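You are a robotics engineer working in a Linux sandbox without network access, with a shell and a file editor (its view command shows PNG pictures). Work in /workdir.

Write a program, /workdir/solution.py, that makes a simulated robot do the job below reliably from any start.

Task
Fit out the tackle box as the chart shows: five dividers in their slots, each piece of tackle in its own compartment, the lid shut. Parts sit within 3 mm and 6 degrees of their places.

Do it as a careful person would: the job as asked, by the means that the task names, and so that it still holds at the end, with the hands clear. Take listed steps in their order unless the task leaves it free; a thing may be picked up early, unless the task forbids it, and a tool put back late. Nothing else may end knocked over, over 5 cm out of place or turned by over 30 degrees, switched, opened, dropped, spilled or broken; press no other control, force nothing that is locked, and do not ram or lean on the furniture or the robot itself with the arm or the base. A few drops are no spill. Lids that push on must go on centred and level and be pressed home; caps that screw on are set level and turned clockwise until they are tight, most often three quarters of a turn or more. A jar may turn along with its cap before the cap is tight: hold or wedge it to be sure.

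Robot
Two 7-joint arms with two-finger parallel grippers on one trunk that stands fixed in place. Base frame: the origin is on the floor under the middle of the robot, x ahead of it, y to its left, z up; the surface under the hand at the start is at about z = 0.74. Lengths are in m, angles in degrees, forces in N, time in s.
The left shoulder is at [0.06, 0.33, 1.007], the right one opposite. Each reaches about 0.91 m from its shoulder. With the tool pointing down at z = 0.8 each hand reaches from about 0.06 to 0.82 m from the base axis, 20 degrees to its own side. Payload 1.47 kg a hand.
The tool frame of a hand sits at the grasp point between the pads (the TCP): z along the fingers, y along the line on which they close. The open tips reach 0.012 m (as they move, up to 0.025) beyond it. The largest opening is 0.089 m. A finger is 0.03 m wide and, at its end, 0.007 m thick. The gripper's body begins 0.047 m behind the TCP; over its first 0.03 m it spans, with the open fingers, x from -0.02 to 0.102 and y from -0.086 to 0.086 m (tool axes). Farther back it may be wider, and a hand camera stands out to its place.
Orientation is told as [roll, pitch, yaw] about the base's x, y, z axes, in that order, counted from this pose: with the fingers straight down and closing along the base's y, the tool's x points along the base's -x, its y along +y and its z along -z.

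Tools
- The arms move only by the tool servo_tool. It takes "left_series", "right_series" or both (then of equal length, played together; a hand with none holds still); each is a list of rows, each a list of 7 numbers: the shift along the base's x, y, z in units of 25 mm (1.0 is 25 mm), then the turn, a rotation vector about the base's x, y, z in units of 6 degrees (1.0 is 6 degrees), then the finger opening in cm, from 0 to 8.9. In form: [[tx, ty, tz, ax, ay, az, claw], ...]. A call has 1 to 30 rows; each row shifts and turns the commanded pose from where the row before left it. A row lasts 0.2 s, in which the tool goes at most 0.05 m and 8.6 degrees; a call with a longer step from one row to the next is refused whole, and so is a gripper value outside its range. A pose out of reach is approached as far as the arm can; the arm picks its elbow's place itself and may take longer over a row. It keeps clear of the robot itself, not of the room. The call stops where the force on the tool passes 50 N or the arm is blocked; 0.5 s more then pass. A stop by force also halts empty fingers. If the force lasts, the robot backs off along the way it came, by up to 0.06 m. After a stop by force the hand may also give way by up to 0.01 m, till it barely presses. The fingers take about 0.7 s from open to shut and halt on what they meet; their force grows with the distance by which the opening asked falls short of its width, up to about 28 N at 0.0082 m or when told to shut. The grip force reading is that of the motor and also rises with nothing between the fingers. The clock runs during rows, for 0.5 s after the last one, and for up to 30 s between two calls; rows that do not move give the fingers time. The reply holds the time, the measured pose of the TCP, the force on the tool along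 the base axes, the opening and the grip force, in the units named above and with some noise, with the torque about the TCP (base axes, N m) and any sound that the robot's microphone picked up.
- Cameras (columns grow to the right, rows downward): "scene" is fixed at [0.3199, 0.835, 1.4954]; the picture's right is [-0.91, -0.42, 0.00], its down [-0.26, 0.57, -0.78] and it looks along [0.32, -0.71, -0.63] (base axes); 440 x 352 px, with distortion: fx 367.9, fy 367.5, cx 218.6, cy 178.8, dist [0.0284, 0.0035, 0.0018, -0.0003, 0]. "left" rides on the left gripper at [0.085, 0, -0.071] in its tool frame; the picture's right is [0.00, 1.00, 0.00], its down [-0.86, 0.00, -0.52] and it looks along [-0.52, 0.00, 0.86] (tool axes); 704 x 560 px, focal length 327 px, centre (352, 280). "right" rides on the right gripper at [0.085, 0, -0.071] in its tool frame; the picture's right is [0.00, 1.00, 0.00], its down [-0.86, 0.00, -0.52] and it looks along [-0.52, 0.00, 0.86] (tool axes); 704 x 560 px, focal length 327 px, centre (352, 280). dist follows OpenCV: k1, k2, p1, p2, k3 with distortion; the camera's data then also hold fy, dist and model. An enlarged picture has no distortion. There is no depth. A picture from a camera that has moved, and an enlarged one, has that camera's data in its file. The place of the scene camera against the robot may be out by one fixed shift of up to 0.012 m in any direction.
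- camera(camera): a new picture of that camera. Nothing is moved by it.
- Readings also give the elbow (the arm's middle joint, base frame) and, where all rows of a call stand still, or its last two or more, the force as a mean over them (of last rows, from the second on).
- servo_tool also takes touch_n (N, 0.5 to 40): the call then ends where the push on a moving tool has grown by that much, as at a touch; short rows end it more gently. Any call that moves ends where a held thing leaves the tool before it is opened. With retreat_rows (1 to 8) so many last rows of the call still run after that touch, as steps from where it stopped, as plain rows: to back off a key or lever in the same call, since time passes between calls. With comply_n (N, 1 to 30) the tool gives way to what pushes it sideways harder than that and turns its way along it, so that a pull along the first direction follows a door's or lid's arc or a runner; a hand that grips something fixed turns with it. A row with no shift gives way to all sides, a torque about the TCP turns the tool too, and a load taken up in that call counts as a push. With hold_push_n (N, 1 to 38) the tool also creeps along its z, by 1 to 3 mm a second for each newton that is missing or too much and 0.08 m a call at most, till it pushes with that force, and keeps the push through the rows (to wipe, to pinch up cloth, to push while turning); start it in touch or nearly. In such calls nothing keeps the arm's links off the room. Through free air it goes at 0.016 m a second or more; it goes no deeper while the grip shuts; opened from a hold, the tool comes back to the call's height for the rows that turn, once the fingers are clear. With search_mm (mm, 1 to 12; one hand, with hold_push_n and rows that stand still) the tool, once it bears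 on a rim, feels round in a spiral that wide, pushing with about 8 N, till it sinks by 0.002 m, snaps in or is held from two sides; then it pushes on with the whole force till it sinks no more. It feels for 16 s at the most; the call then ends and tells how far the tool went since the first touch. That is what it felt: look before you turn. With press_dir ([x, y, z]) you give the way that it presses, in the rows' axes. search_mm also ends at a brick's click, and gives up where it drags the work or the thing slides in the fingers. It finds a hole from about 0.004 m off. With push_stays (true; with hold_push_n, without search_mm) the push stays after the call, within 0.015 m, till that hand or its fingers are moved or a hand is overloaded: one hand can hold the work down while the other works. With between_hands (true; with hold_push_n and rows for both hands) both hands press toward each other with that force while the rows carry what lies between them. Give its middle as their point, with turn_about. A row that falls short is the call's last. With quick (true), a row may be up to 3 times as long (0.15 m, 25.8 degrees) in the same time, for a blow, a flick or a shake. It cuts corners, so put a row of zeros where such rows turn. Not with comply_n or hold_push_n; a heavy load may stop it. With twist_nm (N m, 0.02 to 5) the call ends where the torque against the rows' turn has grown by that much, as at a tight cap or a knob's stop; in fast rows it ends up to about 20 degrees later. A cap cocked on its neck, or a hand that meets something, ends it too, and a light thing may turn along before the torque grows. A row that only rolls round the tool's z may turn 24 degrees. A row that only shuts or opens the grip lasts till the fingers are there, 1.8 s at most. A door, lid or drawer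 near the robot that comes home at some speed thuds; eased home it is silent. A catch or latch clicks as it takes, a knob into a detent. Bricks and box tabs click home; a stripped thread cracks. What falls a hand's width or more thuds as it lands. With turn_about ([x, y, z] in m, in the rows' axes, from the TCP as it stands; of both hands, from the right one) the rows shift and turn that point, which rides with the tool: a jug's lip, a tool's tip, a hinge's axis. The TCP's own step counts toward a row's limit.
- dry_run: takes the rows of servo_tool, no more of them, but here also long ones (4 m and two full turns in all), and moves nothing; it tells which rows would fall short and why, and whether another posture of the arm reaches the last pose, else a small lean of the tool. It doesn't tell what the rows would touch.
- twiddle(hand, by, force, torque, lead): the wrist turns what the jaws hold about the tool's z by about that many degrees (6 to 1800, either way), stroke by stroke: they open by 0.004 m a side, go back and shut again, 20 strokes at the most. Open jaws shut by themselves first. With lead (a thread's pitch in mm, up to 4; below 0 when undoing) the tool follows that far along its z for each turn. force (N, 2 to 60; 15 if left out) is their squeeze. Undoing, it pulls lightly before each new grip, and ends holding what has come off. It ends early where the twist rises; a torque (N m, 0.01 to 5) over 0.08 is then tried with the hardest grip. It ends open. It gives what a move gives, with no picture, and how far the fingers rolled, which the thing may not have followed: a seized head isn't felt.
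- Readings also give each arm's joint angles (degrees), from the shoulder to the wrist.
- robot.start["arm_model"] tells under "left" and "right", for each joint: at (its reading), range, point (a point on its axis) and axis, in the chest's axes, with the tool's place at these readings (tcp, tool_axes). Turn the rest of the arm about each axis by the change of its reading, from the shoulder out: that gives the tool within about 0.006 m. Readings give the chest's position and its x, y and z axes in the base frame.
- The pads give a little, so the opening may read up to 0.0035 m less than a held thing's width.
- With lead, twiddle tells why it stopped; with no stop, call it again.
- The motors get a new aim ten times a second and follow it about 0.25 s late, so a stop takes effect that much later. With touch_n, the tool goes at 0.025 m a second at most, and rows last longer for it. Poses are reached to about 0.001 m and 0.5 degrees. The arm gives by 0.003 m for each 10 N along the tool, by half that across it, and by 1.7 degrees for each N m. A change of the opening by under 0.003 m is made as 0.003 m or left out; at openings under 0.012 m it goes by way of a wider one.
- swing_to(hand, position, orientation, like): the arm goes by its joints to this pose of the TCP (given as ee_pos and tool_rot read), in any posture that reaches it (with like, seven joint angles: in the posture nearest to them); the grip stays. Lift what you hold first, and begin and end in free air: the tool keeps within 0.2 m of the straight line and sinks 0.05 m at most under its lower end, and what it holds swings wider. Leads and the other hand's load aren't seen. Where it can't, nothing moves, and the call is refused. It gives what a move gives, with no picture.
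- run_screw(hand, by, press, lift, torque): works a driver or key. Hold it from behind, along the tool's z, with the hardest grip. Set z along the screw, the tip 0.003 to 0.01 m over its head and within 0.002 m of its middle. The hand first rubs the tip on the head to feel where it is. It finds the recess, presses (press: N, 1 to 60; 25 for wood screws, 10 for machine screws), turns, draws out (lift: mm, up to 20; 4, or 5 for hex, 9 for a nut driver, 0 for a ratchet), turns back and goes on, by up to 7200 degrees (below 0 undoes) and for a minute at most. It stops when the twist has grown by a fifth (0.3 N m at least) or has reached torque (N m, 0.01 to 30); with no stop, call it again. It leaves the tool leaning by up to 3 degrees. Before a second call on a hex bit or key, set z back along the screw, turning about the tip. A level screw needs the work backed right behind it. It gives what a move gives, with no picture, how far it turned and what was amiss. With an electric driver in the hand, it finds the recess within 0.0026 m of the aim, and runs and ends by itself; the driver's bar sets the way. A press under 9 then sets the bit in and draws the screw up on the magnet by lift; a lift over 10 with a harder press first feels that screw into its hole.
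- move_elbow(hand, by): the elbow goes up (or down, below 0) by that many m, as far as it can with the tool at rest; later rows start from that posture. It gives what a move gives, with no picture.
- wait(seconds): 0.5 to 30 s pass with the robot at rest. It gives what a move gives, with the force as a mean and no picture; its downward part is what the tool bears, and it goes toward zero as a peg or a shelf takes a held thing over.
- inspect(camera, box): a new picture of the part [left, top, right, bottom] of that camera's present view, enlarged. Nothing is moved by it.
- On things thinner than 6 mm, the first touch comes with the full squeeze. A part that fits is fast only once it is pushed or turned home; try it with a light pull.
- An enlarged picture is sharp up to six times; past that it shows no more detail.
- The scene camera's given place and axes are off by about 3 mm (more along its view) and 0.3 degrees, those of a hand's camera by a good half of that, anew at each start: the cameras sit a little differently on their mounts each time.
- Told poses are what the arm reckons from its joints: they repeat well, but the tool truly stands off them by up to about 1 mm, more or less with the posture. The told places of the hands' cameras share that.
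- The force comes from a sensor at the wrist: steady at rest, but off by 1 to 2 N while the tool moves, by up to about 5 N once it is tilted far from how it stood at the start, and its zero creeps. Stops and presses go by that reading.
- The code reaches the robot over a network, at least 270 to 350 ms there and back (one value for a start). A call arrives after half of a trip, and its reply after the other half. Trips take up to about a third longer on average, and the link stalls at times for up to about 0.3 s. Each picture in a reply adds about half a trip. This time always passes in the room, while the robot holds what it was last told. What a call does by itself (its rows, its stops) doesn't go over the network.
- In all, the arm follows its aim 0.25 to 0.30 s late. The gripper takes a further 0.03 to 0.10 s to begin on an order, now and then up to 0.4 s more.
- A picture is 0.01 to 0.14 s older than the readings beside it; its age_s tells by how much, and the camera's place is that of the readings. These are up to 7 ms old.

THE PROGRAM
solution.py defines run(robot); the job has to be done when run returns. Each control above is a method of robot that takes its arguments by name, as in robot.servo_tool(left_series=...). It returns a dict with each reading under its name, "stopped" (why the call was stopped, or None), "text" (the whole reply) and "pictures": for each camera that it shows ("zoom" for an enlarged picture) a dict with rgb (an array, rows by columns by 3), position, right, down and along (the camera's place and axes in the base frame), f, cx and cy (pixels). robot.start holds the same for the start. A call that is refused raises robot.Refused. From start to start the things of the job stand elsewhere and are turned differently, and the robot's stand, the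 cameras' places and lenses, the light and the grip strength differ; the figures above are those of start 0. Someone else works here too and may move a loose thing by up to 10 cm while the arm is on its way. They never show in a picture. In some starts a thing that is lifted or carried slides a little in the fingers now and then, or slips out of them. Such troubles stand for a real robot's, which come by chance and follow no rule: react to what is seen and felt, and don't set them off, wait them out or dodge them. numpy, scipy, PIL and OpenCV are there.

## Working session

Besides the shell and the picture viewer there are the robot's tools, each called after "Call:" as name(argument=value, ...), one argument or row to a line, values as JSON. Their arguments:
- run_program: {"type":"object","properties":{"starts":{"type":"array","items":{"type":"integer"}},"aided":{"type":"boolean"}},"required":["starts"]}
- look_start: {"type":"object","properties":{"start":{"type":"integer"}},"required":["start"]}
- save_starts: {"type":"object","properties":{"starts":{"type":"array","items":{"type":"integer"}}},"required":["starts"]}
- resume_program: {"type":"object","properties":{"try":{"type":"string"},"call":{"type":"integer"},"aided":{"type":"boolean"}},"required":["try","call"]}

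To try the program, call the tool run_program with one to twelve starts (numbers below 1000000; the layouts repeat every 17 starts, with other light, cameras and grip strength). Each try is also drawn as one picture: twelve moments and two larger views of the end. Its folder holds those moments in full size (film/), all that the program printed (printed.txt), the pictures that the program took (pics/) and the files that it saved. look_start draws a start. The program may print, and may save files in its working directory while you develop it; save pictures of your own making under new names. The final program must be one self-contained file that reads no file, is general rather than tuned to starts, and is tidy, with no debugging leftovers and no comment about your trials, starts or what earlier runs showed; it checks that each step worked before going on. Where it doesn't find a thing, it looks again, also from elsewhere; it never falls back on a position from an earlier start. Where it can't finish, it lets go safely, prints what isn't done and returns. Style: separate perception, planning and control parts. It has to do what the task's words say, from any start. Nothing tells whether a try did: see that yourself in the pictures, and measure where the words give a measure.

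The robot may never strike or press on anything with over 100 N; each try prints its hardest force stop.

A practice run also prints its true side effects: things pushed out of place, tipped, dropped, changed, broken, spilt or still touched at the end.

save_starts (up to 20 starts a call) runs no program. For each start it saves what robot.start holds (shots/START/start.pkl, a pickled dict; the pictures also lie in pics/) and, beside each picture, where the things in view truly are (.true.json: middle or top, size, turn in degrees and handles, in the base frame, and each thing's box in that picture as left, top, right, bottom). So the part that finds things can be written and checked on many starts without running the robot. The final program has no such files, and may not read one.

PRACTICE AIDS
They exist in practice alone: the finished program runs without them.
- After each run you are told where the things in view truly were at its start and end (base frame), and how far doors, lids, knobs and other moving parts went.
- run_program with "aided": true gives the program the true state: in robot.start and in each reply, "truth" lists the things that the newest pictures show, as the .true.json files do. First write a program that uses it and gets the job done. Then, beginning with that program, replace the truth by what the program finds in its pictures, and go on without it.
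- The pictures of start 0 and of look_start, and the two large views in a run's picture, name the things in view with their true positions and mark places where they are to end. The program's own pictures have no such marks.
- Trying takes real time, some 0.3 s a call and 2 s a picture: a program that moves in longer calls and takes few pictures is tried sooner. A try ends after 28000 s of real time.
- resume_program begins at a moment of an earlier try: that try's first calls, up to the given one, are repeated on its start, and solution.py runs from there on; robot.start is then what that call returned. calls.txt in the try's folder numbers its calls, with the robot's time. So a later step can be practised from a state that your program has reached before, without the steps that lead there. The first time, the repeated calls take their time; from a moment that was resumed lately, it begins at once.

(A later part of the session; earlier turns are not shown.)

```bash
cd /workdir && cat src/a_head.py src/b_models.py
```

```text
"""Fits out a tackle box as its chart shows: dividers, then tackle, then the lid.

The file has five parts: geometry, the models of the things, perception, planning, control, and the job itself.
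Lengths are in metres and angles in degrees.
"""
import heapq
from dataclasses import dataclass, field, replace
from functools import cached_property, lru_cache
from itertools import islice, product

import cv2
import numpy as np
from scipy import ndimage
from scipy.optimize import least_squares, linear_sum_assignment
from scipy.spatial import ConvexHull
from scipy.spatial.transform import Rotation

# ======================================================================================================================
# Geometry
# ======================================================================================================================

UP = np.array([0.0, 0.0, 1.0])
FINGERS_DOWN = np.diag([-1.0, 1.0, -1.0])


def turn(vector):
    """The rotation matrix of a rotation vector."""
    return cv2.Rodrigues(np.radians(np.asarray(vector, float)))[0]


def turn_vector(matrix):
    return Rotation.from_matrix(matrix).as_rotvec(degrees=True)


def spin(yaw):
    return turn(UP * yaw)


def unit(vector):
    return np.asarray(vector, float) / np.linalg.norm(vector)


def wrap(angle, period=360.0):
    return (angle + period / 2) % period - period / 2


def cross(a, b):
    return np.array([a[1] * b[2] - a[2] * b[1], a[2] * b[0] - a[0] * b[2], a[0] * b[1] - a[1] * b[0]])


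def angle_between(a, b):
    return float(np.degrees(np.arctan2(np.linalg.norm(cross(a, b)), np.dot(a, b))))


def heading(vector):
    return float(np.degrees(np.arctan2(vector[1], vector[0])))


def swing(source, target):
    """The shortest rotation vector that takes one direction to another."""
    axis = cross(source, target)
    return axis / max(np.linalg.norm(axis), 1e-12) * angle_between(source, target)


def grid(*axes):
    return np.stack(np.meshgrid(*axes, indexing="ij"), -1).reshape(-1, len(axes))


@dataclass(frozen=True, eq=False)
class Pose:
    """A frame: its origin p and the matrix R whose columns are its axes."""
    p: np.ndarray = field(default_factory=lambda: np.zeros(3))
    R: np.ndarray = field(default_factory=lambda: np.eye(3))

    def __matmul__(self, other):
        return Pose(self.p + self.R @ other.p, self.R @ other.R)

    def inverse(self):
        return Pose(-self.R.T @ self.p, self.R.T)

    def apply(self, points):
        return np.asarray(points, float) @ self.R.T + self.p

    def local(self, points):
        return (np.asarray(points, float) - self.p) @ self.R

    def shifted(self, vector):
        return Pose(self.p + vector, self.R)

    def turned(self, vector):
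        """Turned about its own origin by a rotation vector given in the base's axes."""
        return Pose(self.p, turn(vector) @ self.R)

    def raised(self, height):
        return self.shifted(UP * height)

    def at_height(self, z):
        return self.raised(z - self.p[2])

    def turned_about(self, point, vector):
        return Pose(point + turn(vector) @ (self.p - point), turn(vector) @ self.R)

    def apart(self, other):
        """The distance and the angle between two poses."""
        return float(np.linalg.norm(self.p - other.p)), float(np.linalg.norm(turn_vector(self.R @ other.R.T)))

    @property
    def yaw(self):
        return heading(self.R[:, 0])


def level_pose(x, y, z, yaw):
    return Pose(np.array([x, y, z], float), spin(yaw))


def tool_pose(position, yaw=0.0, pitch=0.0, roll=0.0):
    """A tool pose with the fingers down; a positive pitch swings the finger tips toward the hand camera's side."""
    return Pose(np.array(position, float), spin(yaw) @ turn([0, pitch, 0]) @ turn([roll, 0, 0]) @ FINGERS_DOWN)


def lean_and_yaw(matrix):
    """Splits a tool's orientation into a yaw of the upright tool and a lean (a rotation vector) after it."""
    lean = swing(-UP, matrix[:, 2])
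    return lean, heading((turn(-lean) @ matrix @ FINGERS_DOWN)[:, 0])


# ======================================================================================================================
# Models of the things and of the hand
# ======================================================================================================================

TABLE_Z = 0.74
WORK_AREA = np.array([[0.15, -0.75], [0.92, 0.6]])

# The box's frame lies in the middle of its rim, x toward the hinge and y to the left.
BOX_HALF = np.array([0.0825, 0.116])
BOX_HEIGHT = 0.036
WALL = 0.003
LANES, SLOTS = 3, 5
LANE_PITCH = (2 * BOX_HALF[0] - WALL) / LANES
SLOT_PITCH = 2 * (BOX_HALF[1] - WALL) / (SLOTS + 1)
RIM_Z = TABLE_Z + BOX_HEIGHT
FLOOR_Z = TABLE_Z + WALL


def lane_x(lane):
    """Lanes count from the front."""
    return (lane - (LANES - 1) / 2) * LANE_PITCH


def slot_y(slot):
    """Slots count from 1 at the left; 0 and SLOTS + 1 are the end walls."""
    return ((SLOTS + 1) / 2 - slot) * SLOT_PITCH


WIDE_OPEN = 0.0888
CAMERA = Pose(np.array([0.085, 0.0, -0.071]), turn([0, -31.1, 0]) @ spin(90))


def tip_reach(gap):
    """How far the finger tips stand out beyond the TCP; they swing on links."""
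    return float(np.sqrt(0.055 ** 2 - (gap / 2 - 0.009) ** 2)) - 0.0299


@dataclass(frozen=True, eq=False)
class Block:
    """A cuboid: the pose of its middle and its half sizes."""
    pose: Pose
    half: np.ndarray

    @staticmethod
    def spanning(low, high, frame=Pose()):
        low, high = np.array(low, float), np.array(high, float)
        return Block(frame @ Pose((low + high) / 2), np.abs(high - low) / 2)

    def moved(self, frame):
        return Block(frame @ self.pose, self.half)

    def distance(self, points):
        excess = np.abs(self.pose.local(points)) - self.half
        return np.linalg.norm(np.maximum(excess, 0), axis=-1) + np.minimum(excess.max(-1), 0)

    def entry(self, origin, rays):
        """After how many of its lengths each ray from the origin enters the block; infinite where it misses."""
        start, along = self.pose.local(origin), rays @ self.pose.R + 1e-12
        first, second = (-self.half - start) / along, (self.half - start) / along
        near, far = np.minimum(first, second).max(-1), np.maximum(first, second).min(-1)
        return np.where((near <= far) & (near > 0), near, np.inf)

    def grown(self, margin):
        return Block(self.pose, self.half + margin)

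    def corners(self):
        return self.pose.apply(grid([-1, 1], [-1, 1], [-1, 1]) * self.half)

    def surface(self, spacing):
        points = grid(*(np.linspace(-1, 1, int(np.ceil(2 * half / spacing)) + 1) for half in self.half))
        return self.pose.apply(points[np.abs(points).max(1) > 0.999] * self.half)


def finger_blocks(gap):
    """The fingers in the tool frame: a plate with a narrower bar on its back."""
    tip, pad = tip_reach(gap), gap / 2
    return [Block.spanning((-width, side * (pad + inner), tip - low), (width, side * (pad + outer), tip - 0.044))
            for side in (-1, 1) for width, inner, outer, low in ((0.015, 0, 0.007, 0), (0.009, 0.007, 0.0135, 0.005))]


def body_blocks(gap):
    """The rest of the hand in the tool frame: links, housing, wrist and camera."""
    tip, pad, elbow = tip_reach(gap), gap / 2, 0.054 + 0.37 * gap
    blocks = [Block.spanning((-0.027, -0.054, -0.045), (0.027, 0.054, -0.080)),
              Block.spanning((-0.057, -0.050, -0.080), (0.045, 0.050, -0.150)),
              Block.spanning((-0.050, -0.050, -0.150), (0.050, 0.050, -0.290)),
              Block.spanning((0.045, -0.016, -0.064), (0.104, 0.016, -0.125))]
    for side in (-1, 1):
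        blocks += [Block.spanning((-0.015, side * pad, tip - 0.039), (0.015, side * (pad + 0.018), tip - 0.070)),
                   Block.spanning((-0.009, side * pad, tip - 0.049), (0.009, side * (pad + 0.028), tip - 0.070)),
                   Block.spanning((-0.008, side * pad, tip - 0.057), (0.008, side * (pad + 0.038), tip - 0.080)),
                   Block.spanning((-0.008, side * 0.04, tip - 0.066), (0.008, side * elbow, tip - 0.095))]
    return blocks


def hand_blocks(tool, gap):
    return [block.moved(tool) for block in finger_blocks(gap) + body_blocks(gap)]


def wall_blocks(box):
    """The box's floor and walls."""
    x, y = BOX_HALF
    spans = [((-x, -y, -BOX_HEIGHT), (x, y, WALL - BOX_HEIGHT))]
    spans += [((middle - WALL / 2, -y, -BOX_HEIGHT), (middle + WALL / 2, y, 0))
              for middle in lane_x(np.arange(LANES + 1) - 0.5)]
    spans += [((-x, side * y, -BOX_HEIGHT), (x, side * (y - WALL), 0)) for side in (-1, 1)]
    return [Block.spanning(low, high, box) for low, high in spans]


def rib_blocks(box):
    """The pairs of ribs that form the slots."""
    return [Block(box @ Pose(np.array([x, y, -BOX_HEIGHT / 2 - 0.001])), np.array([0.0045, 0.004, BOX_HEIGHT / 2]))
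            for x, y in grid(lane_x(np.arange(LANES + 1) - 0.5), slot_y(np.arange(1, SLOTS + 1)))]


LID_OPEN = 125.0
HINGE = np.array([0.084, 0.0, 0.001])
LID_LENGTH, TAB_END = 0.167, 0.180


def lid_frame(box, angle):
    """The lid's frame: the origin on the hinge, the lid along -x."""
    return box @ Pose(HINGE, turn([0, angle, 0]))


def lid_blocks(box, angle=LID_OPEN):
    frame = lid_frame(box, angle)
    return [Block.spanning((0, -BOX_HALF[1], -0.001), (-LID_LENGTH, BOX_HALF[1], 0.003), frame),
            Block.spanning((-LID_LENGTH, -0.02, -0.001), (-TAB_END, 0.02, 0.004), frame)]


def spindle(profile, flatness=1.0):
    """Points on a body along x, from its half widths in mm at places along it."""
    angles = np.linspace(0, 2 * np.pi, 16, endpoint=False)
    return np.array([(x, width * np.cos(angle), flatness * width * np.sin(angle))
                     for x, width in profile.items() for angle in angles]) / 1000


def drum(profile):
    """Points on a body round z, from its radii in mm at heights along it."""
    angles = np.linspace(0, 2 * np.pi, 32, endpoint=False)
    return np.array([(radius * np.cos(angle), radius * np.sin(angle), z)
                     for z, radius in profile.items() for angle in angles]) / 1000


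def slab(*size):
    return grid([-1, 1], [-1, 1], [-1, 1]) * size / 2000


def lure(profile):
    return spindle(profile, 8 / max(profile.values()))


@dataclass(frozen=True, eq=False)
class Kind:
    """A kind of thing: its convex parts, and the ranges of hue, saturation and value of its own colour.

    A long thing has x toward its head or its white stem, a round one z along its axis, a plate y through its faces.
    """
    name: str
    form: str
    parts: tuple
    colour: tuple
    mottled: bool = True
    waist: float = 0.0
    mark: float = 0.0
    coloured: float = 0.4
    bite: float = 0.0055

    @cached_property
    def points(self):
        return np.concatenate(self.parts)

    @cached_property
    def half(self):
        return np.abs(self.points).max(0)

    @cached_property
    def faces(self):
        return [np.unique(ConvexHull(part).equations.round(6), axis=0) for part in self.parts]

    @cached_property
    def skin(self):
        """Points all over the thing."""
        if self.form == "plate":
            return Block(Pose(), self.half).surface(0.006)
        return self.points[::2]

    def resting(self, pose, z):
        """The pose at that height at which the thing's lowest point lies on the level z."""
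        return pose.raised(z - pose.apply(self.points)[:, 2].min())


MINNOW = Kind("minnow", "long", (lure({45: 2, 38: 5.5, 30: 8.3, 20: 9.9, 10: 10.2, 0: 9.6, -10: 8.2, -45: 2}),),
              ((100, 150), (0.3, 1), (0.12, 1)), waist=0.008)
PENCIL = Kind("pencil", "long", (lure({46: 2.5, 38: 5.5, 28: 8, 15: 9.8, 0: 10.5, -12: 10.5, -24: 9.3, -35: 6.3,
                                       -46: 2}),), ((300, 345), (0.16, 1), (0.15, 1)), waist=-0.003)
CRANK = Kind("crank", "long", (lure({27: 2, 23: 7.5, 17: 10.8, 10: 12.3, 3: 12.5, -6: 11, -15: 7.5, -27: 2}),),
             ((19, 31), (0.62, 1), (0.2, 1)), waist=0.004)
POPPER = Kind("popper", "long", (lure({40: 11, 10: 11.5, 0: 11, -10: 9.3, -20: 7, -40: 2.3}),),
              ((347, 369), (0.42, 1), (0.12, 1)), waist=0.005, mark=-0.005)
FLOAT = Kind("float", "long", (spindle({27: 1.3, 10: 4.8, -2: 7.5, -10: 8.5, -15: 8.5, -22: 6, -26: 2}),
                               spindle({50: 1.3, 20: 1.3}), spindle({-20: 2, -50: 2})),
             ((6, 20), (0.58, 1), (0.2, 1)), waist=-0.006, mark=-0.026, coloured=0.12)
SINKER = Kind("sinker", "round", (drum({-11.5: 10, -9.5: 11, -3: 10, 4: 7.3, 8.5: 3}),),
              ((0, 360), (0, 0.17), (0.1, 0.62)), bite=0.0065)
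TUB = Kind("bead tub", "round", (drum({-11: 12, 5.5: 12}), drum({5.5: 13, 11: 13})), ((240, 290), (0.3, 1), (0.08, 1)),
           coloured=0.2, bite=-0.002)
SPOOL = Kind("leader spool", "round", (drum({-8: 21, 8: 21}),), ((200, 235), (0.35, 1), (0.1, 1)), bite=0.002)
TACKLE = (MINNOW, PENCIL, CRANK, POPPER, SINKER, TUB, FLOAT, SPOOL)

DIVIDER = Kind("divider", "plate", (slab(50, 3, 31),), ((32, 50), (0.66, 1), (0.12, 1)), mottled=False,
               bite=0.001)
DIVIDER_COUNT = 5
DRAWING_HALF = np.array([0.1125, 0.16])
TABLE_WOOD = ((14, 30), (0.12, 0.65), (0.12, 1))
LIGHT_WOOD = ((30, 45), (0.15, 1), (0.15, 1))
BOARD = Kind("tackle board", "board", (slab(220, 230, 12),), LIGHT_WOOD, mottled=False)
RACK = Kind("divider rack", "board", (slab(100, 200, 12),), LIGHT_WOOD, mottled=False)
BOARD_Z = TABLE_Z + 2 * BOARD.half[2]

TABLE = Block.spanning((0.1, -1.5, 0), (1.5, 1.5, TABLE_Z))
RACK_PITCH = 0.04


def board_blocks(board):
    """The tackle board with the rails and pegs of its cradle."""
    top = BOARD.half[2]
    return ([Block(board, BOARD.half)]
            + [Block.spanning((x - 0.002, 0.029, top), (x + 0.002, 0.053, top + 0.005), board) for x in (0.018, 0.038)]
            + [Block.spanning((0.022, y - 0.003, top), (0.036, y + 0.003, top + 0.007), board) for y in (0.007, 0.09)])


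def rack_places(rack):
    """The poses in which dividers stand in the rack."""
    return [rack @ Pose(np.array([0, RACK_PITCH * (place - (DIVIDER_COUNT - 1) / 2), RACK.half[2] + DIVIDER.half[2]]))
            for place in range(DIVIDER_COUNT)]


def rack_blocks(rack):
    """The rack with a pair of rails at each place."""
    low = -DIVIDER.half[2]
    return [Block(rack, RACK.half)] + [
        Block.spanning((-0.029, side * 0.0025, low), (0.029, side * 0.0065, low + 0.008), place)
        for place in rack_places(rack) for side in (-1, 1)]


def divider_seat(box, lane, slot):
    return box @ Pose(np.array([lane_x(lane), slot_y(slot), WALL - BOX_HEIGHT + DIVIDER.half[2]]))
```

```bash
cd /workdir && cat src/c_view.py src/d_box.py
```

```text
# ======================================================================================================================
# Perception
# ======================================================================================================================

TINTS = 80


def white_point(picture):
    """A camera's colour cast, from the pale parts of one of its pictures."""
    rgb = cv2.GaussianBlur(np.asarray(picture["rgb"], np.float32) / 255, (0, 0), 1.5).reshape(-1, 3)
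    high, low = rgb.max(1), rgb.min(1)
    pale = rgb[(high > 0.35) & (high < 0.95) & (low > 0.78 * high)]
    white = np.median(pale, 0) if len(pale) > 500 else np.ones(3, np.float32)
    return white / white.mean()


class View:
    """A hand camera's picture with the camera's pose, corrected for its colour cast and the error of its mount."""

    def __init__(self, picture, mount_error=Pose(), white=1.0, hands=()):
        axes = np.column_stack([picture["right"], picture["down"], picture["along"]])
        self.told = Pose(np.array(picture["position"], float), Rotation.from_matrix(axes).as_matrix())
        self.camera = self.told @ mount_error
        self.focal = float(picture["f"])
        self.centre = np.array([picture["cx"], picture["cy"]], float) - 0.5
        self.rgb = np.asarray(picture["rgb"], np.float32) / 255 / white
        self.hue, self.sat, self.val = cv2.split(cv2.cvtColor(cv2.GaussianBlur(self.rgb, (0, 0), 0.8),
                                                              cv2.COLOR_RGB2HSV))
        self.hands, self._masks = list(hands), {}

    @cached_property
    def tint(self):
        """Each pixel's colour, apart from its brightness, as two indices below TINTS."""
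        level = np.log(cv2.GaussianBlur(self.rgb, (0, 0), 0.8) + 0.04)
        return np.clip((level[..., [0, 2]] - level[..., [1]]) / 0.03 + TINTS / 2, 0, TINTS - 1).astype(np.uint8)

    def project(self, points):
        local = self.camera.local(points)
        return local[..., :2] / np.maximum(local[..., 2:], 1e-3) * self.focal + self.centre

    def rays(self, pixels):
        flat = (np.asarray(pixels, float) - self.centre) / self.focal
        return np.concatenate([flat, np.ones_like(flat[..., :1])], -1) @ self.camera.R.T

    def on_level(self, pixels, z):
        rays = self.rays(pixels)
        return self.camera.p + rays * (z - self.camera.p[2]) / np.minimum(rays[..., 2:], -1e-3)

    def sample(self, image, points, outside=0.0):
        """The image's values where the points appear."""
        pixels = self.project(points)
        return ndimage.map_coordinates(np.asarray(image, np.float32), [pixels[..., 1], pixels[..., 0]], order=1,
                                       cval=outside)

    def hidden(self, pixels, depth, blocks=()):
        """Which pixels lie outside the picture, or show a hand or one of the blocks nearer than the depth."""
        rays, size = self.rays(pixels), np.array(self.val.shape[::-1])
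        result = ((pixels < 2) | (pixels > size - 3)).any(-1)
        for block in [*self.hands, *blocks]:
            result |= block.grown(0.0015).entry(self.camera.p, rays) < depth
        return result

    def pixel(self, point):
        return np.clip(np.round(self.project(point)), 0, np.array(self.val.shape[::-1]) - 1).astype(int)

    def faces(self, point, radius):
        """Whether a ball round the point comes into the picture."""
        depth = self.depth(point)
        return depth > 0.04 and np.linalg.norm(self.project(point) - self.pixel(point)) < radius * self.focal / depth

    def depth(self, point):
        return self.camera.local(point)[..., 2]

    def colour(self, hue, sat=(0, 1), val=(0, 1)):
        """The mask of pixels within the given ranges."""
        if (hue, sat, val) not in self._masks:
            self._masks[hue, sat, val] = (((self.hue - hue[0]) % 360 <= hue[1] - hue[0]) & (self.sat >= sat[0])
                                          & (self.sat <= sat[1]) & (self.val >= val[0])
                                          & (np.minimum(self.val, 1) <= val[1]))
        return self._masks[hue, sat, val]


# ---- The box ---------------------------------------------------------------------------------------------------------

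def rim_stations():
    """Points on the middle lines of the walls' tops, clear of the ribs, and the directions across those lines."""
    long_walls = grid(lane_x(np.arange(LANES + 1) - 0.5), slot_y(np.arange(SLOTS + 1) + 0.5), [-0.008, 0.008])
    end_walls = grid(lane_x(np.arange(LANES)), np.array([-1, 1]) * (BOX_HALF[1] - WALL / 2), [-0.016, 0, 0.016])
    points = [(x, y + along, 0) for x, y, along in long_walls] + [(x + along, y, 0) for x, y, along in end_walls]
    across = [(1, 0, 0)] * len(long_walls) + [(0, 1, 0)] * len(end_walls)
    return np.array(points, float), np.array(across, float)


RIM_POINTS, RIM_ACROSS = rim_stations()


def box_green(view):
    return view.colour((60, 170), (0.12, 0.75), (0.08, 1))


def rim_brightness(view):
    """An image in which the walls' tops stand out from both the walls' sides and the wood around."""
    return view.rgb[..., 1] - 0.45 * view.rgb[..., 0]


def search_box(view, middle, reach, yaws, cell=0.0015):
    """The pose near a given middle at which the pattern of the walls' tops fits the picture best."""
    brightness, green = np.log(np.maximum(rim_brightness(view), 0.02)), box_green(view)
    steps = np.arange(-reach - 0.13, reach + 0.13, cell)
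    plane = np.pad(grid(steps, steps), ((0, 0), (0, 1))).reshape(len(steps), len(steps), 3)
    wall, size = round(WALL / cell), np.round(2 * BOX_HALF / cell).astype(int)
    best = (-np.inf, None)
    for yaw in yaws:
        points = level_pose(*middle[:2], RIM_Z, yaw).apply(plane)
        level, inside = view.sample(brightness, points), view.sample(green, points)
        score = 0.15 * ndimage.uniform_filter(inside, size)
        for axis, walls in enumerate((np.unique(RIM_POINTS[RIM_ACROSS[:, k] > 0, k]) for k in (0, 1))):
            ridge = level - (np.roll(level, wall, axis) + np.roll(level, -wall, axis)) / 2
            lines = ndimage.uniform_filter1d(np.clip(ridge, -0.3, 0.3) * inside, size[1 - axis], 1 - axis)
            score = score + sum(np.roll(lines, -round(offset / cell), axis) for offset in walls) / len(walls)
        score[np.abs(plane).max(-1) > reach] = -np.inf
        index = np.unravel_index(score.argmax(), score.shape)
        if score[index] > best[0]:
            best = (score[index], Pose(points[index], spin(yaw)))
    return best[1]


def measure_rim(view, box, reach):
    """Which rim stations are found within reach of where they are expected, and at which pixels."""
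    step, half = 0.0001, round(WALL / 2 / 0.0001)
    offsets = np.arange(-reach - WALL, reach + WALL + step / 2, step)
    along = RIM_ACROSS[:, [1, 0, 2]]
    points = (RIM_POINTS[:, None, None] + RIM_ACROSS[:, None, None] * offsets[:, None, None]
              + along[:, None, None] * np.linspace(-0.004, 0.004, 7)[:, None])
    profile = view.sample(rim_brightness(view), box.apply(points), np.nan).mean(2)
    slope = ndimage.gaussian_filter1d(profile, 2, axis=1, order=1)
    response = np.nan_to_num(slope[:, half:-3 * half] - slope[:, 3 * half:-half])
    peak = response.argmax(1)
    found = box.apply(RIM_POINTS + RIM_ACROSS * offsets[2 * half + peak][:, None])
    good = (peak > 0) & (peak < response.shape[1] - 1) & (response.max(1) > 0.002) & np.isfinite(profile).all(1)
    return good & (view.sample(box_green(view), found) > 0.5), view.project(found)


def rim_misfit(view, box, good, pixels):
    """How far, in mm, the found stations lie off the walls of a box at that pose."""
    return 1000 * ((box.local(view.on_level(pixels, box.p[2])) - RIM_POINTS) * RIM_ACROSS).sum(1)[good]


def fit_box(view, guess):
    """The box's pose refined from a close guess, or None where too little of the rim agrees."""
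    values = np.array([*guess.p * 1000, guess.yaw])

    def pose(v):
        return level_pose(*v[:3] / 1000, v[3])

    for reach in (0.004, 0.002, 0.001):
        good, pixels = measure_rim(view, pose(values), reach)
        if good.sum() < 12:
            return None
        values = least_squares(lambda v: np.append(rim_misfit(view, pose(v), good, pixels), (v[2] - RIM_Z * 1000) / 10),
                               values, loss="cauchy", f_scale=reach * 250).x
    agree = RIM_POINTS[good][np.abs(rim_misfit(view, pose(values), good, pixels)) < 0.5]
    at_ends = np.abs(agree[:, 1]) > BOX_HALF[1] - WALL
    if len(agree) < 22 or at_ends.sum() < 3 or len(np.unique(agree[~at_ends, 0])) < 3:
        return None
    return pose(values)


def find_box(view):
    """The box's pose from the whole picture, or None."""
    mask = cv2.morphologyEx((box_green(view) & (view.sat > 0.2)).astype(np.uint8), cv2.MORPH_OPEN, np.ones((7, 7)))
    _, _, stats, middles = cv2.connectedComponentsWithStats(mask)
    for index in 1 + np.argsort(-stats[1:, cv2.CC_STAT_AREA])[:2]:
        rough = search_box(view, view.on_level(middles[index], RIM_Z - 0.01), 0.09, np.arange(-45, 46, 2.0))
        box = fit_box(view, rough)
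        if box is not None:
            return box
    return None


def follow_box(view, last):
    """The box's pose in a view, looked for first where it was last; None if it isn't seen."""
    return (fit_box(view, last) or fit_box(view, search_box(view, last.p, 0.015, last.yaw + np.arange(-4, 5, 2.0)))
            or find_box(view))


def rims_agree(views, box):
    return all((np.abs(rim_misfit(view, box, *measure_rim(view, box, 0.001))) < 0.5).sum() >= 20 for view in views)


def calibrate_mount(views, boxes):
    """The camera's mount error that makes several views of the box agree, and the box's pose."""
    measured = [measure_rim(view, box, 0.001) for view, box in zip(views, boxes)]

    def unpack(v):
        return Pose(v[:3] / 1000, turn(v[3:6])), level_pose(v[6] / 1000, v[7] / 1000, RIM_Z, v[8])

    def misfit(v):
        error, box = unpack(v)
        for view in views:
            view.camera = view.told @ error
        parts = [rim_misfit(view, box, *found) for view, found in zip(views, measured)]
        return np.concatenate(parts + [v[:3] / 10, v[3:6] * 2])

    start = np.array([0, 0, 0, 0, 0, 0, *boxes[0].p[:2] * 1000, boxes[0].yaw])
    rough = least_squares(misfit, start, loss="soft_l1", f_scale=0.5).x
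    return unpack(least_squares(misfit, rough, loss="cauchy", f_scale=0.4).x)
```

```bash
cd /workdir && cat src/e_things.py src/f_chart.py
```

```text
# ---- Loose things ----------------------------------------------------------------------------------------------------

@dataclass(frozen=True, eq=False)
class Sighting:
    """Where a thing was seen, and how well its outline there matches the pictures (0 to 1)."""
    kind: Kind
    pose: Pose
    match: float
    views: tuple = ()

    def distance(self, points):
        local = self.pose.local(points)
        return np.min([(local @ faces[:, :3].T + faces[:, 3]).max(-1) for faces in self.kind.faces], 0)


def outlines(view, kind, pose):
    """The convex outline of each of the thing's parts in the picture."""
    pixels = [view.project(pose.apply(part)) for part in kind.parts]
    return [part[cv2.convexHull(part.astype(np.float32), returnPoints=False)[:, 0]] for part in pixels]


def outline_distance(view, kind, pose, pixels):
    """How far, in mm, the pixels lie outside the thing's outline."""
    distances = []
    for corners in outlines(view, kind, pose):
        normals = (np.roll(corners, -1, 0) - corners) @ [[0, -1], [1, 0]]
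        normals /= np.linalg.norm(normals, axis=1, keepdims=True) + 1e-9
        distances.append((pixels @ normals.T - (corners * normals).sum(1)).max(1))
    return np.min(distances, 0) * 1000 * view.depth(pose.p) / view.focal


def drawn(view, kind, pose, margin=0.0):
    """The mask of the pixels that the thing, grown by a margin, would cover."""
    mask, width = np.zeros(view.val.shape, np.uint8), round(2 * margin * view.focal / max(view.depth(pose.p), 0.03))
    for corners in outlines(view, kind, pose):
        corners = np.round(np.clip(corners, -4000, 4000) * 8).astype(np.int32)
        cv2.fillConvexPoly(mask, corners, 1, shift=3)
        if width > 1:
            cv2.polylines(mask, [corners], True, 1, width, shift=3)
    return mask > 0


def disc(pixels):
    return cv2.getStructuringElement(cv2.MORPH_ELLIPSE, (2 * int(max(pixels, 1)) + 1,) * 2)


def silhouette(view, kind, pose, reach):
    """The mask of what shows of the thing within reach of where it is expected.

    That is its own colour, and whatever is joined to it and unlike the ground round about.
    """
    near = drawn(view, kind, pose, reach)
    own = near & view.colour(*kind.colour)
    mask = own.copy()
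    if kind.mottled and own.any() and not near.all():
        ring, ground = drawn(view, kind, pose, reach + 0.005) & ~near, np.zeros((TINTS, TINTS), np.float32)
        np.add.at(ground, tuple(view.tint[ring].T), 1)
        common = cv2.GaussianBlur(ground, (0, 0), 1) > 0.002 * ground.sum()
        mask[near] |= ndimage.distance_transform_edt(~common)[tuple(view.tint[near].T)] > 1.5
        mask[near] |= (view.sat[near] < 0.16) & (view.val[near] > 1.25 * np.median(view.val[ring]))
    size = view.focal / max(view.depth(pose.p), 0.03) / 1000
    mask = cv2.morphologyEx(cv2.medianBlur(mask.astype(np.uint8), 3), cv2.MORPH_CLOSE, disc(size))
    _, labels = cv2.connectedComponents(mask)
    votes = np.bincount(labels[own & drawn(view, kind, pose, reach / 2)], minlength=2)
    votes[0] = 0
    return np.isin(labels, np.flatnonzero(votes > 0.05 * votes.max()))


def border(view, kind, pose, reach, blocks):
    """Up to some 120 pixels on the true border of the thing's silhouette."""
    contours, _ = cv2.findContours(silhouette(view, kind, pose, reach).astype(np.uint8), cv2.RETR_EXTERNAL,
                                   cv2.CHAIN_APPROX_NONE)
    pixels = np.concatenate([np.zeros((0, 1, 2), int), *contours])[:, 0]
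    inner = cv2.erode(drawn(view, kind, pose, reach).astype(np.uint8), disc(1))
    pixels = pixels[inner[pixels[:, 1], pixels[:, 0]] > 0][::len(pixels) // 120 + 1].astype(float)
    return pixels[~view.hidden(pixels, farthest(view, kind, pose), blocks)]


def farthest(view, kind, pose):
    return view.depth(pose.p) + min(kind.half[1:].max(), 0.01)


def overlap(view, kind, pose, blocks):
    """The shares of the thing's outline that show its own colour and its silhouette, and that should show it."""
    model, seen = drawn(view, kind, pose), silhouette(view, kind, pose, 0.008)
    if kind.form != "plate":
        seen = ndimage.binary_fill_holes(seen)
    rows, columns = np.nonzero(model | seen)
    stride = len(rows) // 1500 + 1
    shown = ~view.hidden(np.column_stack([columns, rows])[::stride].astype(float), farthest(view, kind, pose), blocks)
    at = rows[::stride][shown], columns[::stride][shown]
    whole = max(model.sum(), *(cv2.contourArea(corners.astype(np.float32)) for corners in outlines(view, kind, pose)))
    return np.array([(model & view.colour(*kind.colour))[at].sum(), (model & seen)[at].sum(), shown.sum()]) * stride / (
        whole + 1)


def match(views, kind, pose, blocks=()):
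    coloured, common, union = np.sum([overlap(view, kind, pose, blocks) for view in views], 0)
    return float(min(common, coloured / kind.coloured) / (union + 0.08))


def fit_thing(views, kind, guess, slack, blocks=(), reaches=(0.012, 0.004), axes=None):
    """The sighting near a guess whose outline fits the views.

    slack tells how far off the guess may be, in mm along and degrees about the axes (the guess's own if none are given).
    """
    axes = guess.R if axes is None else axes

    def pose(v):
        return guess.turned(axes @ v[3:]).shifted(axes @ v[:3] / 1000)

    def misfit(v):
        distances = [outline_distance(view, kind, pose(v), pixels) for view, pixels in zip(views, borders)]
        return np.concatenate([soft * np.arcsinh(np.concatenate(distances) / soft), 2 * v / slack])

    values, views = np.zeros(6), [view for view in views if view.faces(guess.p, kind.half.max())]
    for reach in reaches:
        borders, soft = [border(view, kind, pose(values), reach, blocks) for view in views], 125 * reach
        if sum(map(len, borders)) < 12:
            return Sighting(kind, guess, 0.0)
        values = least_squares(lambda v: misfit(v - 100), values + 100, method="lm", diff_step=1e-4, xtol=1e-5,
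                               ftol=1e-3, max_nfev=150).x - 100
    return Sighting(kind, pose(values), match(views, kind, pose(values), blocks), tuple(views))


def slack_of(kind, views):
    """How far off a guess at a thing that lies about may be; one view alone tells little about its height."""
    slack = {"long": [20, 20, 4, 3, 10, 30], "round": [20, 20, 4, 12, 12, 5], "plate": [20, 20, 4, 10, 10, 30],
             "board": [50, 50, 0.1, 0.1, 0.1, 30]}[kind.form]
    return np.array(slack, float) * (1 if len(views) > 1 else np.array([1, 1, 0.1, 0.3, 0.3, 1]))


def postures(kind, middle, yaw):
    """The ways in which a thing may lie whose colour shows round a middle, stretched along a yaw."""
    if kind.form == "long":
        return [level_pose(*middle, yaw + flip) @ Pose(np.array([-kind.mark, 0, 0])) for flip in (0, 180)]
    if kind.form == "round":
        tilt = 30 if kind is SPOOL else 90
        return [Pose(middle)] + [Pose(middle, spin(way) @ turn([0, tilt, 0])) for way in range(0, 360, 60)]
    return [level_pose(*middle, yaw), *(Pose(middle, spin(yaw + way) @ turn([90, 0, 0])) for way in (0, 90))]


def colour_patches(view, kind, blocks=()):
    """The middle, on the level at which things lie, and the yaw of each patch of the kind's colour and size."""
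    own = cv2.morphologyEx(view.colour(*kind.colour).astype(np.uint8), cv2.MORPH_OPEN, np.ones((2, 2)))
    _, labels, stats, middles = cv2.connectedComponentsWithStats(cv2.morphologyEx(own, cv2.MORPH_CLOSE, disc(1)))
    level, found = BOARD_Z + 0.004, []
    for index in np.flatnonzero(stats[1:, cv2.CC_STAT_AREA] > 20) + 1:
        middle = view.on_level(middles[index], level)
        depth = view.depth(middle)
        share = stats[index, cv2.CC_STAT_AREA] * (depth / view.focal) ** 2 / (4 * np.prod(np.sort(kind.half)[1:]))
        if (0.2 * kind.coloured < share < 2 and (WORK_AREA[0] < middle[:2]).all() and (middle[:2] < WORK_AREA[1]).all()
                and not view.hidden(middles[index][None], depth, blocks)[0]):
            points = view.on_level(np.argwhere(labels == index)[:, ::-1], level)
            found.append((points.mean(0), heading(np.linalg.eigh(np.cov(points[:, :2].T))[1][:, 1]), share))
    return [patch[:2] for patch in sorted(found, key=lambda patch: abs(np.log(patch[2] / 0.7)))[:6]]


def label_up(views, tub):
    """The sighting of the tub, turned so that its z points out of the end with the white label."""
    votes = 0.0
    for view, end in product(views, (-1, 1)):
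        spots = tub.pose.apply(np.pad(grid(*[np.linspace(-0.006, 0.006, 5)] * 2), ((0, 0), (0, 1)),
                                      constant_values=end * TUB.half[2]))
        facing = end * tub.pose.R[:, 2] @ unit(view.camera.p - spots[12])
        if facing > 0.15 and not view.hidden(view.project(spots), view.depth(spots)).all():
            votes += end * facing * (view.sample(view.sat < 0.25, spots).mean() - 0.3)
    return tub if votes >= 0 else replace(tub, pose=tub.pose @ Pose(R=turn([180, 0, 0])))


def search_thing(views, kind, blocks=()):
    """The sightings, best first, that fit the patches of the kind's colour in the views."""
    sightings = []
    for view in views[::-1]:
        for middle, yaw in colour_patches(view, kind, blocks):
            if any(sighting.match > 0.75 and drawn(view, kind, sighting.pose)[tuple(view.pixel(middle)[::-1])]
                   for sighting in sightings):
                continue
            guesses = postures(kind, middle, yaw)[:1 if kind.form == "round" else None]
            rough = [fit_thing([view], kind, guess, slack_of(kind, [view]), blocks, (0.012,)) for guess in guesses]
            fits = [fit_thing(views, kind, one.pose, slack_of(kind, views), blocks, (0.02, 0.008, 0.004))
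                    for one in rough if one.match > 0.35]
            if fits and kind.form == "round" and fits[0].match > 0.5:
                tilted = [fit_thing(views, kind, guess, slack_of(kind, views), blocks, (0.006, 0.004))
                          for guess in postures(kind, fits[0].pose.p, yaw)[1:]]
                fits += [replace(one, match=one.match - 0.01) for one in tilted]
            sightings += fits
    sightings = [label_up(views, sighting) if kind is TUB else sighting for sighting in sightings]
    return sorted(sightings, key=lambda sighting: -sighting.match)


def sight_again(views, thing, blocks):
    """The best sighting in the views of a thing that was seen before, or None."""
    kind, slack = thing.kind, slack_of(thing.kind, views)
    found = [fit_thing(views, kind, thing.pose, slack, blocks)]
    if kind is not DIVIDER or found[0].match < 0.7:
        found += [one for one in search_thing(views, kind, blocks) if one.pose.apart(thing.pose)[0] < 0.2]
    best = max(found, key=lambda one: one.match)
    return (label_up(views, best) if kind is TUB else best) if best.match > 0.55 else None


LYING_SLACK = np.array([20, 20, 0.05, 0.1, 0.1, 20])


def settle(views, thing, levels, blocks):
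    """The sighting refined by knowing that a thing lies on one of the levels, and flat where it looks nearly so."""
    kind, pose = thing.kind, thing.pose
    if kind.form == "long":
        pitch = np.degrees(np.arcsin(-pose.R[2, 0]))
        pose = level_pose(*pose.p, pose.yaw) @ Pose(R=turn([0, pitch if abs(pitch) > 4 or kind is FLOAT else 0, 0]))
    else:
        upward = max((sign * axis for axis in pose.R.T[2 if kind.form == "round" else 0:] for sign in (-1, 1)),
                     key=lambda axis: axis[2])
        if angle_between(upward, UP) < (30 if kind is SINKER else 12):
            pose = pose.turned(swing(upward, UP))
    lowest = pose.apply(kind.points)[:, 2].min()
    level = min(levels, key=lambda z: abs(z + 0.001 - lowest))
    if abs(level + 0.001 - lowest) > 0.0045:
        return thing
    return fit_lying(views, kind, kind.resting(pose, level), blocks)


def fit_lying(views, kind, pose, blocks):
    """The sighting near a pose whose height and tilt are known."""
    return fit_thing(views, kind, pose, LYING_SLACK, blocks, (0.004,), np.eye(3))


def is_gone(views, thing, blocks):
    """Whether the views show the place of an earlier sighting without the thing."""
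    facing = [view for view in views if view.faces(thing.pose.p, 0.0)]
    coloured, _, shown = sum((overlap(view, thing.kind, thing.pose, blocks) for view in facing), np.zeros(3))
    return thing.match == 0 or (shown > 0.6 and coloured < 0.3 * thing.kind.coloured * shown)


def distinct(things):
    """The sightings without those that repeat an earlier one."""
    return [thing for number, thing in enumerate(things)
            if all(thing.pose.apart(earlier.pose)[0] > 0.025 for earlier in things[:number])]


def racked_dividers(views, rack, blocks):
    """Sightings of the dividers that stand in the rack."""
    places = rack_places(rack)
    others = [[Block(other, DIVIDER.half) for other in places if other is not place] for place in places]
    return [fit_thing(views, DIVIDER, place, np.array([4, 1, 0.05, 0.1, 0.1, 1]), [*blocks, *hiding], (0.006, 0.003))
            for place, hiding in zip(places, others)]


def is_seated(views, seat, blocks):
    """Whether the views show a divider right down in a seat."""
    seen = fit_thing(views, DIVIDER, seat, np.array([1, 2, 4, 3, 3, 3]), blocks, (0.006, 0.003))
    shift, angle = seen.pose.apart(seat)
    return seen.match > 0.4 and shift < 0.0025 and angle < 5


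def sight_in_box(views, kind, expected, blocks):
    """The best sighting of a thing that was let go over its place in the box, or None."""
    guesses = postures(kind, expected.p, 0)[1:] if kind.form == "round" else []
    found = [fit_thing(views, kind, guess, slack_of(kind, views), blocks)
             for guess in (expected, expected.raised(BOX_HEIGHT - WALL), *guesses)]
    if found[0].match < 0.7:
        found += search_thing(views, kind, blocks)
    best = max(found, key=lambda one: one.match + 0.03 * (one is found[0]))
    return best if best.match > 0.4 else None


def lid_angle(views, box):
    """How far the lid stands open, by where its tab shows; None if it doesn't."""
    tab = grid(np.linspace(-TAB_END + 0.002, -LID_LENGTH - 0.002, 4), np.linspace(-0.017, 0.017, 9), [0.002])
    angles = np.arange(0, 131.0)
    points = np.array([lid_frame(box, angle).apply(tab) for angle in angles])
    shares = [view.sample(view.colour(*DIVIDER.colour), points).mean(1) for view in views]
    score = np.mean(shares, 0)
    return float(angles[score > score.max() - 0.05].mean()) if score.max() > 0.3 else None


PLAN_CELL = 0.003


def plan_of(views, colour, z, blocks=()):
    """A plan of the level z over the work area: 1 where most of the views that show a place show that colour there."""
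    axes = [np.arange(low, high, PLAN_CELL) for low, high in WORK_AREA.T]
    points = np.pad(grid(*axes), ((0, 0), (0, 1)), constant_values=z)
    votes = sum((view.sample(view.colour(*colour), points, 0.5) - 0.5) * (view.depth(points) > 0.05)
                * ~view.hidden(view.project(points), view.depth(points), blocks) for view in views)
    return (votes > 0.1).reshape(len(axes[0]), -1).astype(np.uint8)


def bare_table(views):
    """Places on the table, each with the radius within which the views show nothing but the table's top."""
    plan = cv2.morphologyEx(plan_of(views, TABLE_WOOD, TABLE_Z), cv2.MORPH_CLOSE, disc(1))
    room = ndimage.distance_transform_edt(np.pad(plan, 1))[1:-1:5, 1:-1:5] * PLAN_CELL
    return [(np.array([*(cell * 5 * PLAN_CELL + WORK_AREA[0]), TABLE_Z]), room[tuple(cell)])
            for cell in np.argwhere(room > 0.025)]


def find_board(views, kind, blocks=()):
    """The best sighting of a board of light wood, or None."""
    plan, cell = plan_of(views, LIGHT_WOOD, BOARD_Z, blocks), PLAN_CELL
    plan = cv2.morphologyEx(cv2.morphologyEx(plan, cv2.MORPH_CLOSE, disc(1)), cv2.MORPH_OPEN, disc(3))
    sightings = []
    for contour in cv2.findContours(plan, cv2.RETR_EXTERNAL, cv2.CHAIN_APPROX_NONE)[0]:
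        if 0.4 < cv2.contourArea(contour) * cell ** 2 / (4 * kind.half[0] * kind.half[1]) < 1.7:
            middle, _, yaw = cv2.minAreaRect((contour[:, 0, ::-1] * cell + WORK_AREA[0]).astype(np.float32))
            sightings += [fit_thing(views, kind, level_pose(*middle, BOARD_Z - kind.half[2], wrap(yaw + way, 180)),
                                    slack_of(kind, views), blocks, (0.03, 0.012, 0.004)) for way in (0, 90)]
    best = max(sightings, key=lambda sighting: sighting.match, default=None)
    return best if best and best.match > 0.6 else None

# ---- The chart -------------------------------------------------------------------------------------------------------

PALE_GREEN = ((60, 130), (0.08, 0.42), (0.3, 1))


@dataclass(frozen=True)
class Compartment:
    """The part of a lane between two slots; head is +1 where the thing in it points to the left, else -1."""
    lane: int
    left: int
    right: int
    head: int = 1

    @property
    def middle(self):
        return np.array([lane_x(self.lane), slot_y((self.left + self.right) / 2), 0.0])

    @property
    def half(self):
        return np.array([LANE_PITCH - WALL, SLOT_PITCH * (self.right - self.left) - WALL]) / 2


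@dataclass(frozen=True, eq=False)
class Chart:
    """What the chart asks for, and the room that it takes up."""
    slots: list
    compartments: dict
    block: Block


def drawing_corners(view):
    """The corners of each pale green four-sided drawing in the picture."""
    green = cv2.morphologyEx(view.colour(*PALE_GREEN).astype(np.uint8), cv2.MORPH_OPEN, disc(1))
    for contour in cv2.findContours(cv2.morphologyEx(green, cv2.MORPH_CLOSE, disc(5)), cv2.RETR_EXTERNAL,
                                    cv2.CHAIN_APPROX_NONE)[0]:
        hull = cv2.convexHull(contour)
        corners = cv2.approxPolyDP(hull, 0.03 * cv2.arcLength(hull, True), True)[:, 0]
        if len(corners) == 4 and cv2.contourArea(contour) > max(5000, 0.7 * cv2.contourArea(hull)):
            yield sharpen_corners(corners.astype(float), contour[:, 0].astype(float))


def sharpen_corners(corners, contour):
    """Where the lines meet that fit the contour along each of the four sides."""
    lines = []
    for start, end in zip(corners, np.roll(corners, -1, 0)):
        offsets = np.abs((contour - start) @ (unit(end - start)[::-1] * [1, -1]))
        *along, x, y = cv2.fitLine(contour[offsets < 4].astype(np.float32), cv2.DIST_HUBER, 0, 0.01, 0.01)[:, 0]
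        lines.append(np.cross([x, y, 1], [x + along[0], y + along[1], 1]))
    meetings = np.cross(np.roll(lines, 1, 0), lines)
    return meetings[:, :2] / meetings[:, 2:]


def read_drawing(view, corners):
    """The slots and compartments in a drawing whose corners are front right, front left, back left, back right."""
    outline = (BOX_HALF - WALL) * [[-1, -1], [-1, 1], [1, 1], [1, -1]]
    to_picture = cv2.getPerspectiveTransform(outline.astype(np.float32), corners.astype(np.float32))

    def shown(mask, middle, half):
        points = grid(*(np.arange(m - h, m + h, 0.0005) for m, h in zip(middle, half)))
        columns, rows = cv2.perspectiveTransform(points[None], to_picture)[0].T
        return points, ndimage.map_coordinates(mask.astype(np.uint8), [rows, columns], order=0) > 0

    def solid(mask):
        return cv2.morphologyEx(mask.astype(np.uint8), cv2.MORPH_OPEN, disc(2))

    yellow = view.colour((30, 55), (0.5, 1), (0.3, 1))
    if shown(yellow, (-BOX_HALF[0] - 0.006, 0), (0.006, 0.015))[1].mean() < 0.25:
        return None
    slots = [(lane, slot) for lane in range(LANES) for slot in range(1, SLOTS + 1)
             if shown(yellow, (lane_x(lane), slot_y(slot)), (0.018, 0.005))[1].mean() > 0.12]
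    cells = []
    for lane in range(LANES):
        ends = [0, *(slot for row, slot in slots if row == lane), SLOTS + 1]
        cells += [Compartment(lane, left, right) for left, right in zip(ends, ends[1:])]
    paper = view.colour(*PALE_GREEN) & (cv2.fillConvexPoly(np.zeros(view.val.shape), corners.astype(np.int32), 1) > 0)
    white = (view.val > 0.8 * np.median(view.val[paper])) & (view.sat < 0.2) & ~view.colour(
        (50, 140), (0.6 * np.median(view.sat[paper]), 1))
    grey = (view.val < 0.75 * np.median(view.val[paper])) & (view.sat < 0.25) & ~paper
    inks = [solid({FLOAT: white, SINKER: grey}.get(kind, view.colour(*kind.colour))) for kind in TACKLE]
    areas = np.array([[shown(ink, cell.middle[:2], cell.half - 0.002)[1].sum() for cell in cells] for ink in inks])
    kinds, places = linear_sum_assignment(-np.sqrt(areas))
    if len(kinds) < len(TACKLE) or areas[kinds, places].min() < 150:
        return None
    compartments = {}
    for kind, ink, cell in zip(TACKLE, inks, (cells[place] for place in places)):
        points, body = shown(ink, cell.middle[:2], cell.half - 0.002)
        if kind is FLOAT:
            sign = -shown(view.colour(*kind.colour), cell.middle[:2], cell.half - 0.002)[1].astype(float)
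        elif kind is POPPER:
            sign = shown(solid(white), cell.middle[:2], cell.half - 0.002)[1]
        else:
            shade = shown(view.val < 0.6 * np.median(view.val[ink > 0]), cell.middle[:2], cell.half - 0.002)[1]
            spread = (points - points[body].mean(0)) / points[body].std(0)
            sign = shade & (np.linalg.norm(spread, axis=1) < 1.7)
        compartments[kind] = replace(cell, head=1 if (sign * (points[:, 1] - points[body, 1].mean())).sum() >= 0 else -1)
    return slots, compartments


def chart_block(view, corners):
    """The room that the chart and its stand take up."""
    outline = np.pad(DRAWING_HALF * [[-1, -1], [-1, 1], [1, 1], [1, -1]], ((0, 0), (0, 1)))
    _, rotation, position = cv2.solvePnP(outline, (corners - view.centre) / view.focal, np.eye(3), None,
                                         flags=cv2.SOLVEPNP_IPPE)
    sheet = view.camera @ Pose(position[:, 0], cv2.Rodrigues(rotation)[0])
    return Block.spanning((-0.15, -0.205, 0.003), (0.165, 0.205, -0.03), sheet)


def read_chart(view):
    """The chart, or None where the view doesn't show all of it clearly."""
    for corners in drawing_corners(view):
        sides = np.linspace(corners, np.roll(corners, 1, 0), 12).reshape(-1, 2)
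        if view.hidden(sides + 0.03 * (sides - corners.mean(0)), 0.2).any():
            continue
        if cv2.contourArea(corners.astype(np.float32), oriented=True) < 0:
            corners = corners[::-1]
        for turned in (np.roll(corners, steps, 0) for steps in range(4)):
            reading = read_drawing(view, turned)
            if reading and len(reading[0]) == DIVIDER_COUNT:
                return Chart(*reading, chart_block(view, turned))
    return None
```

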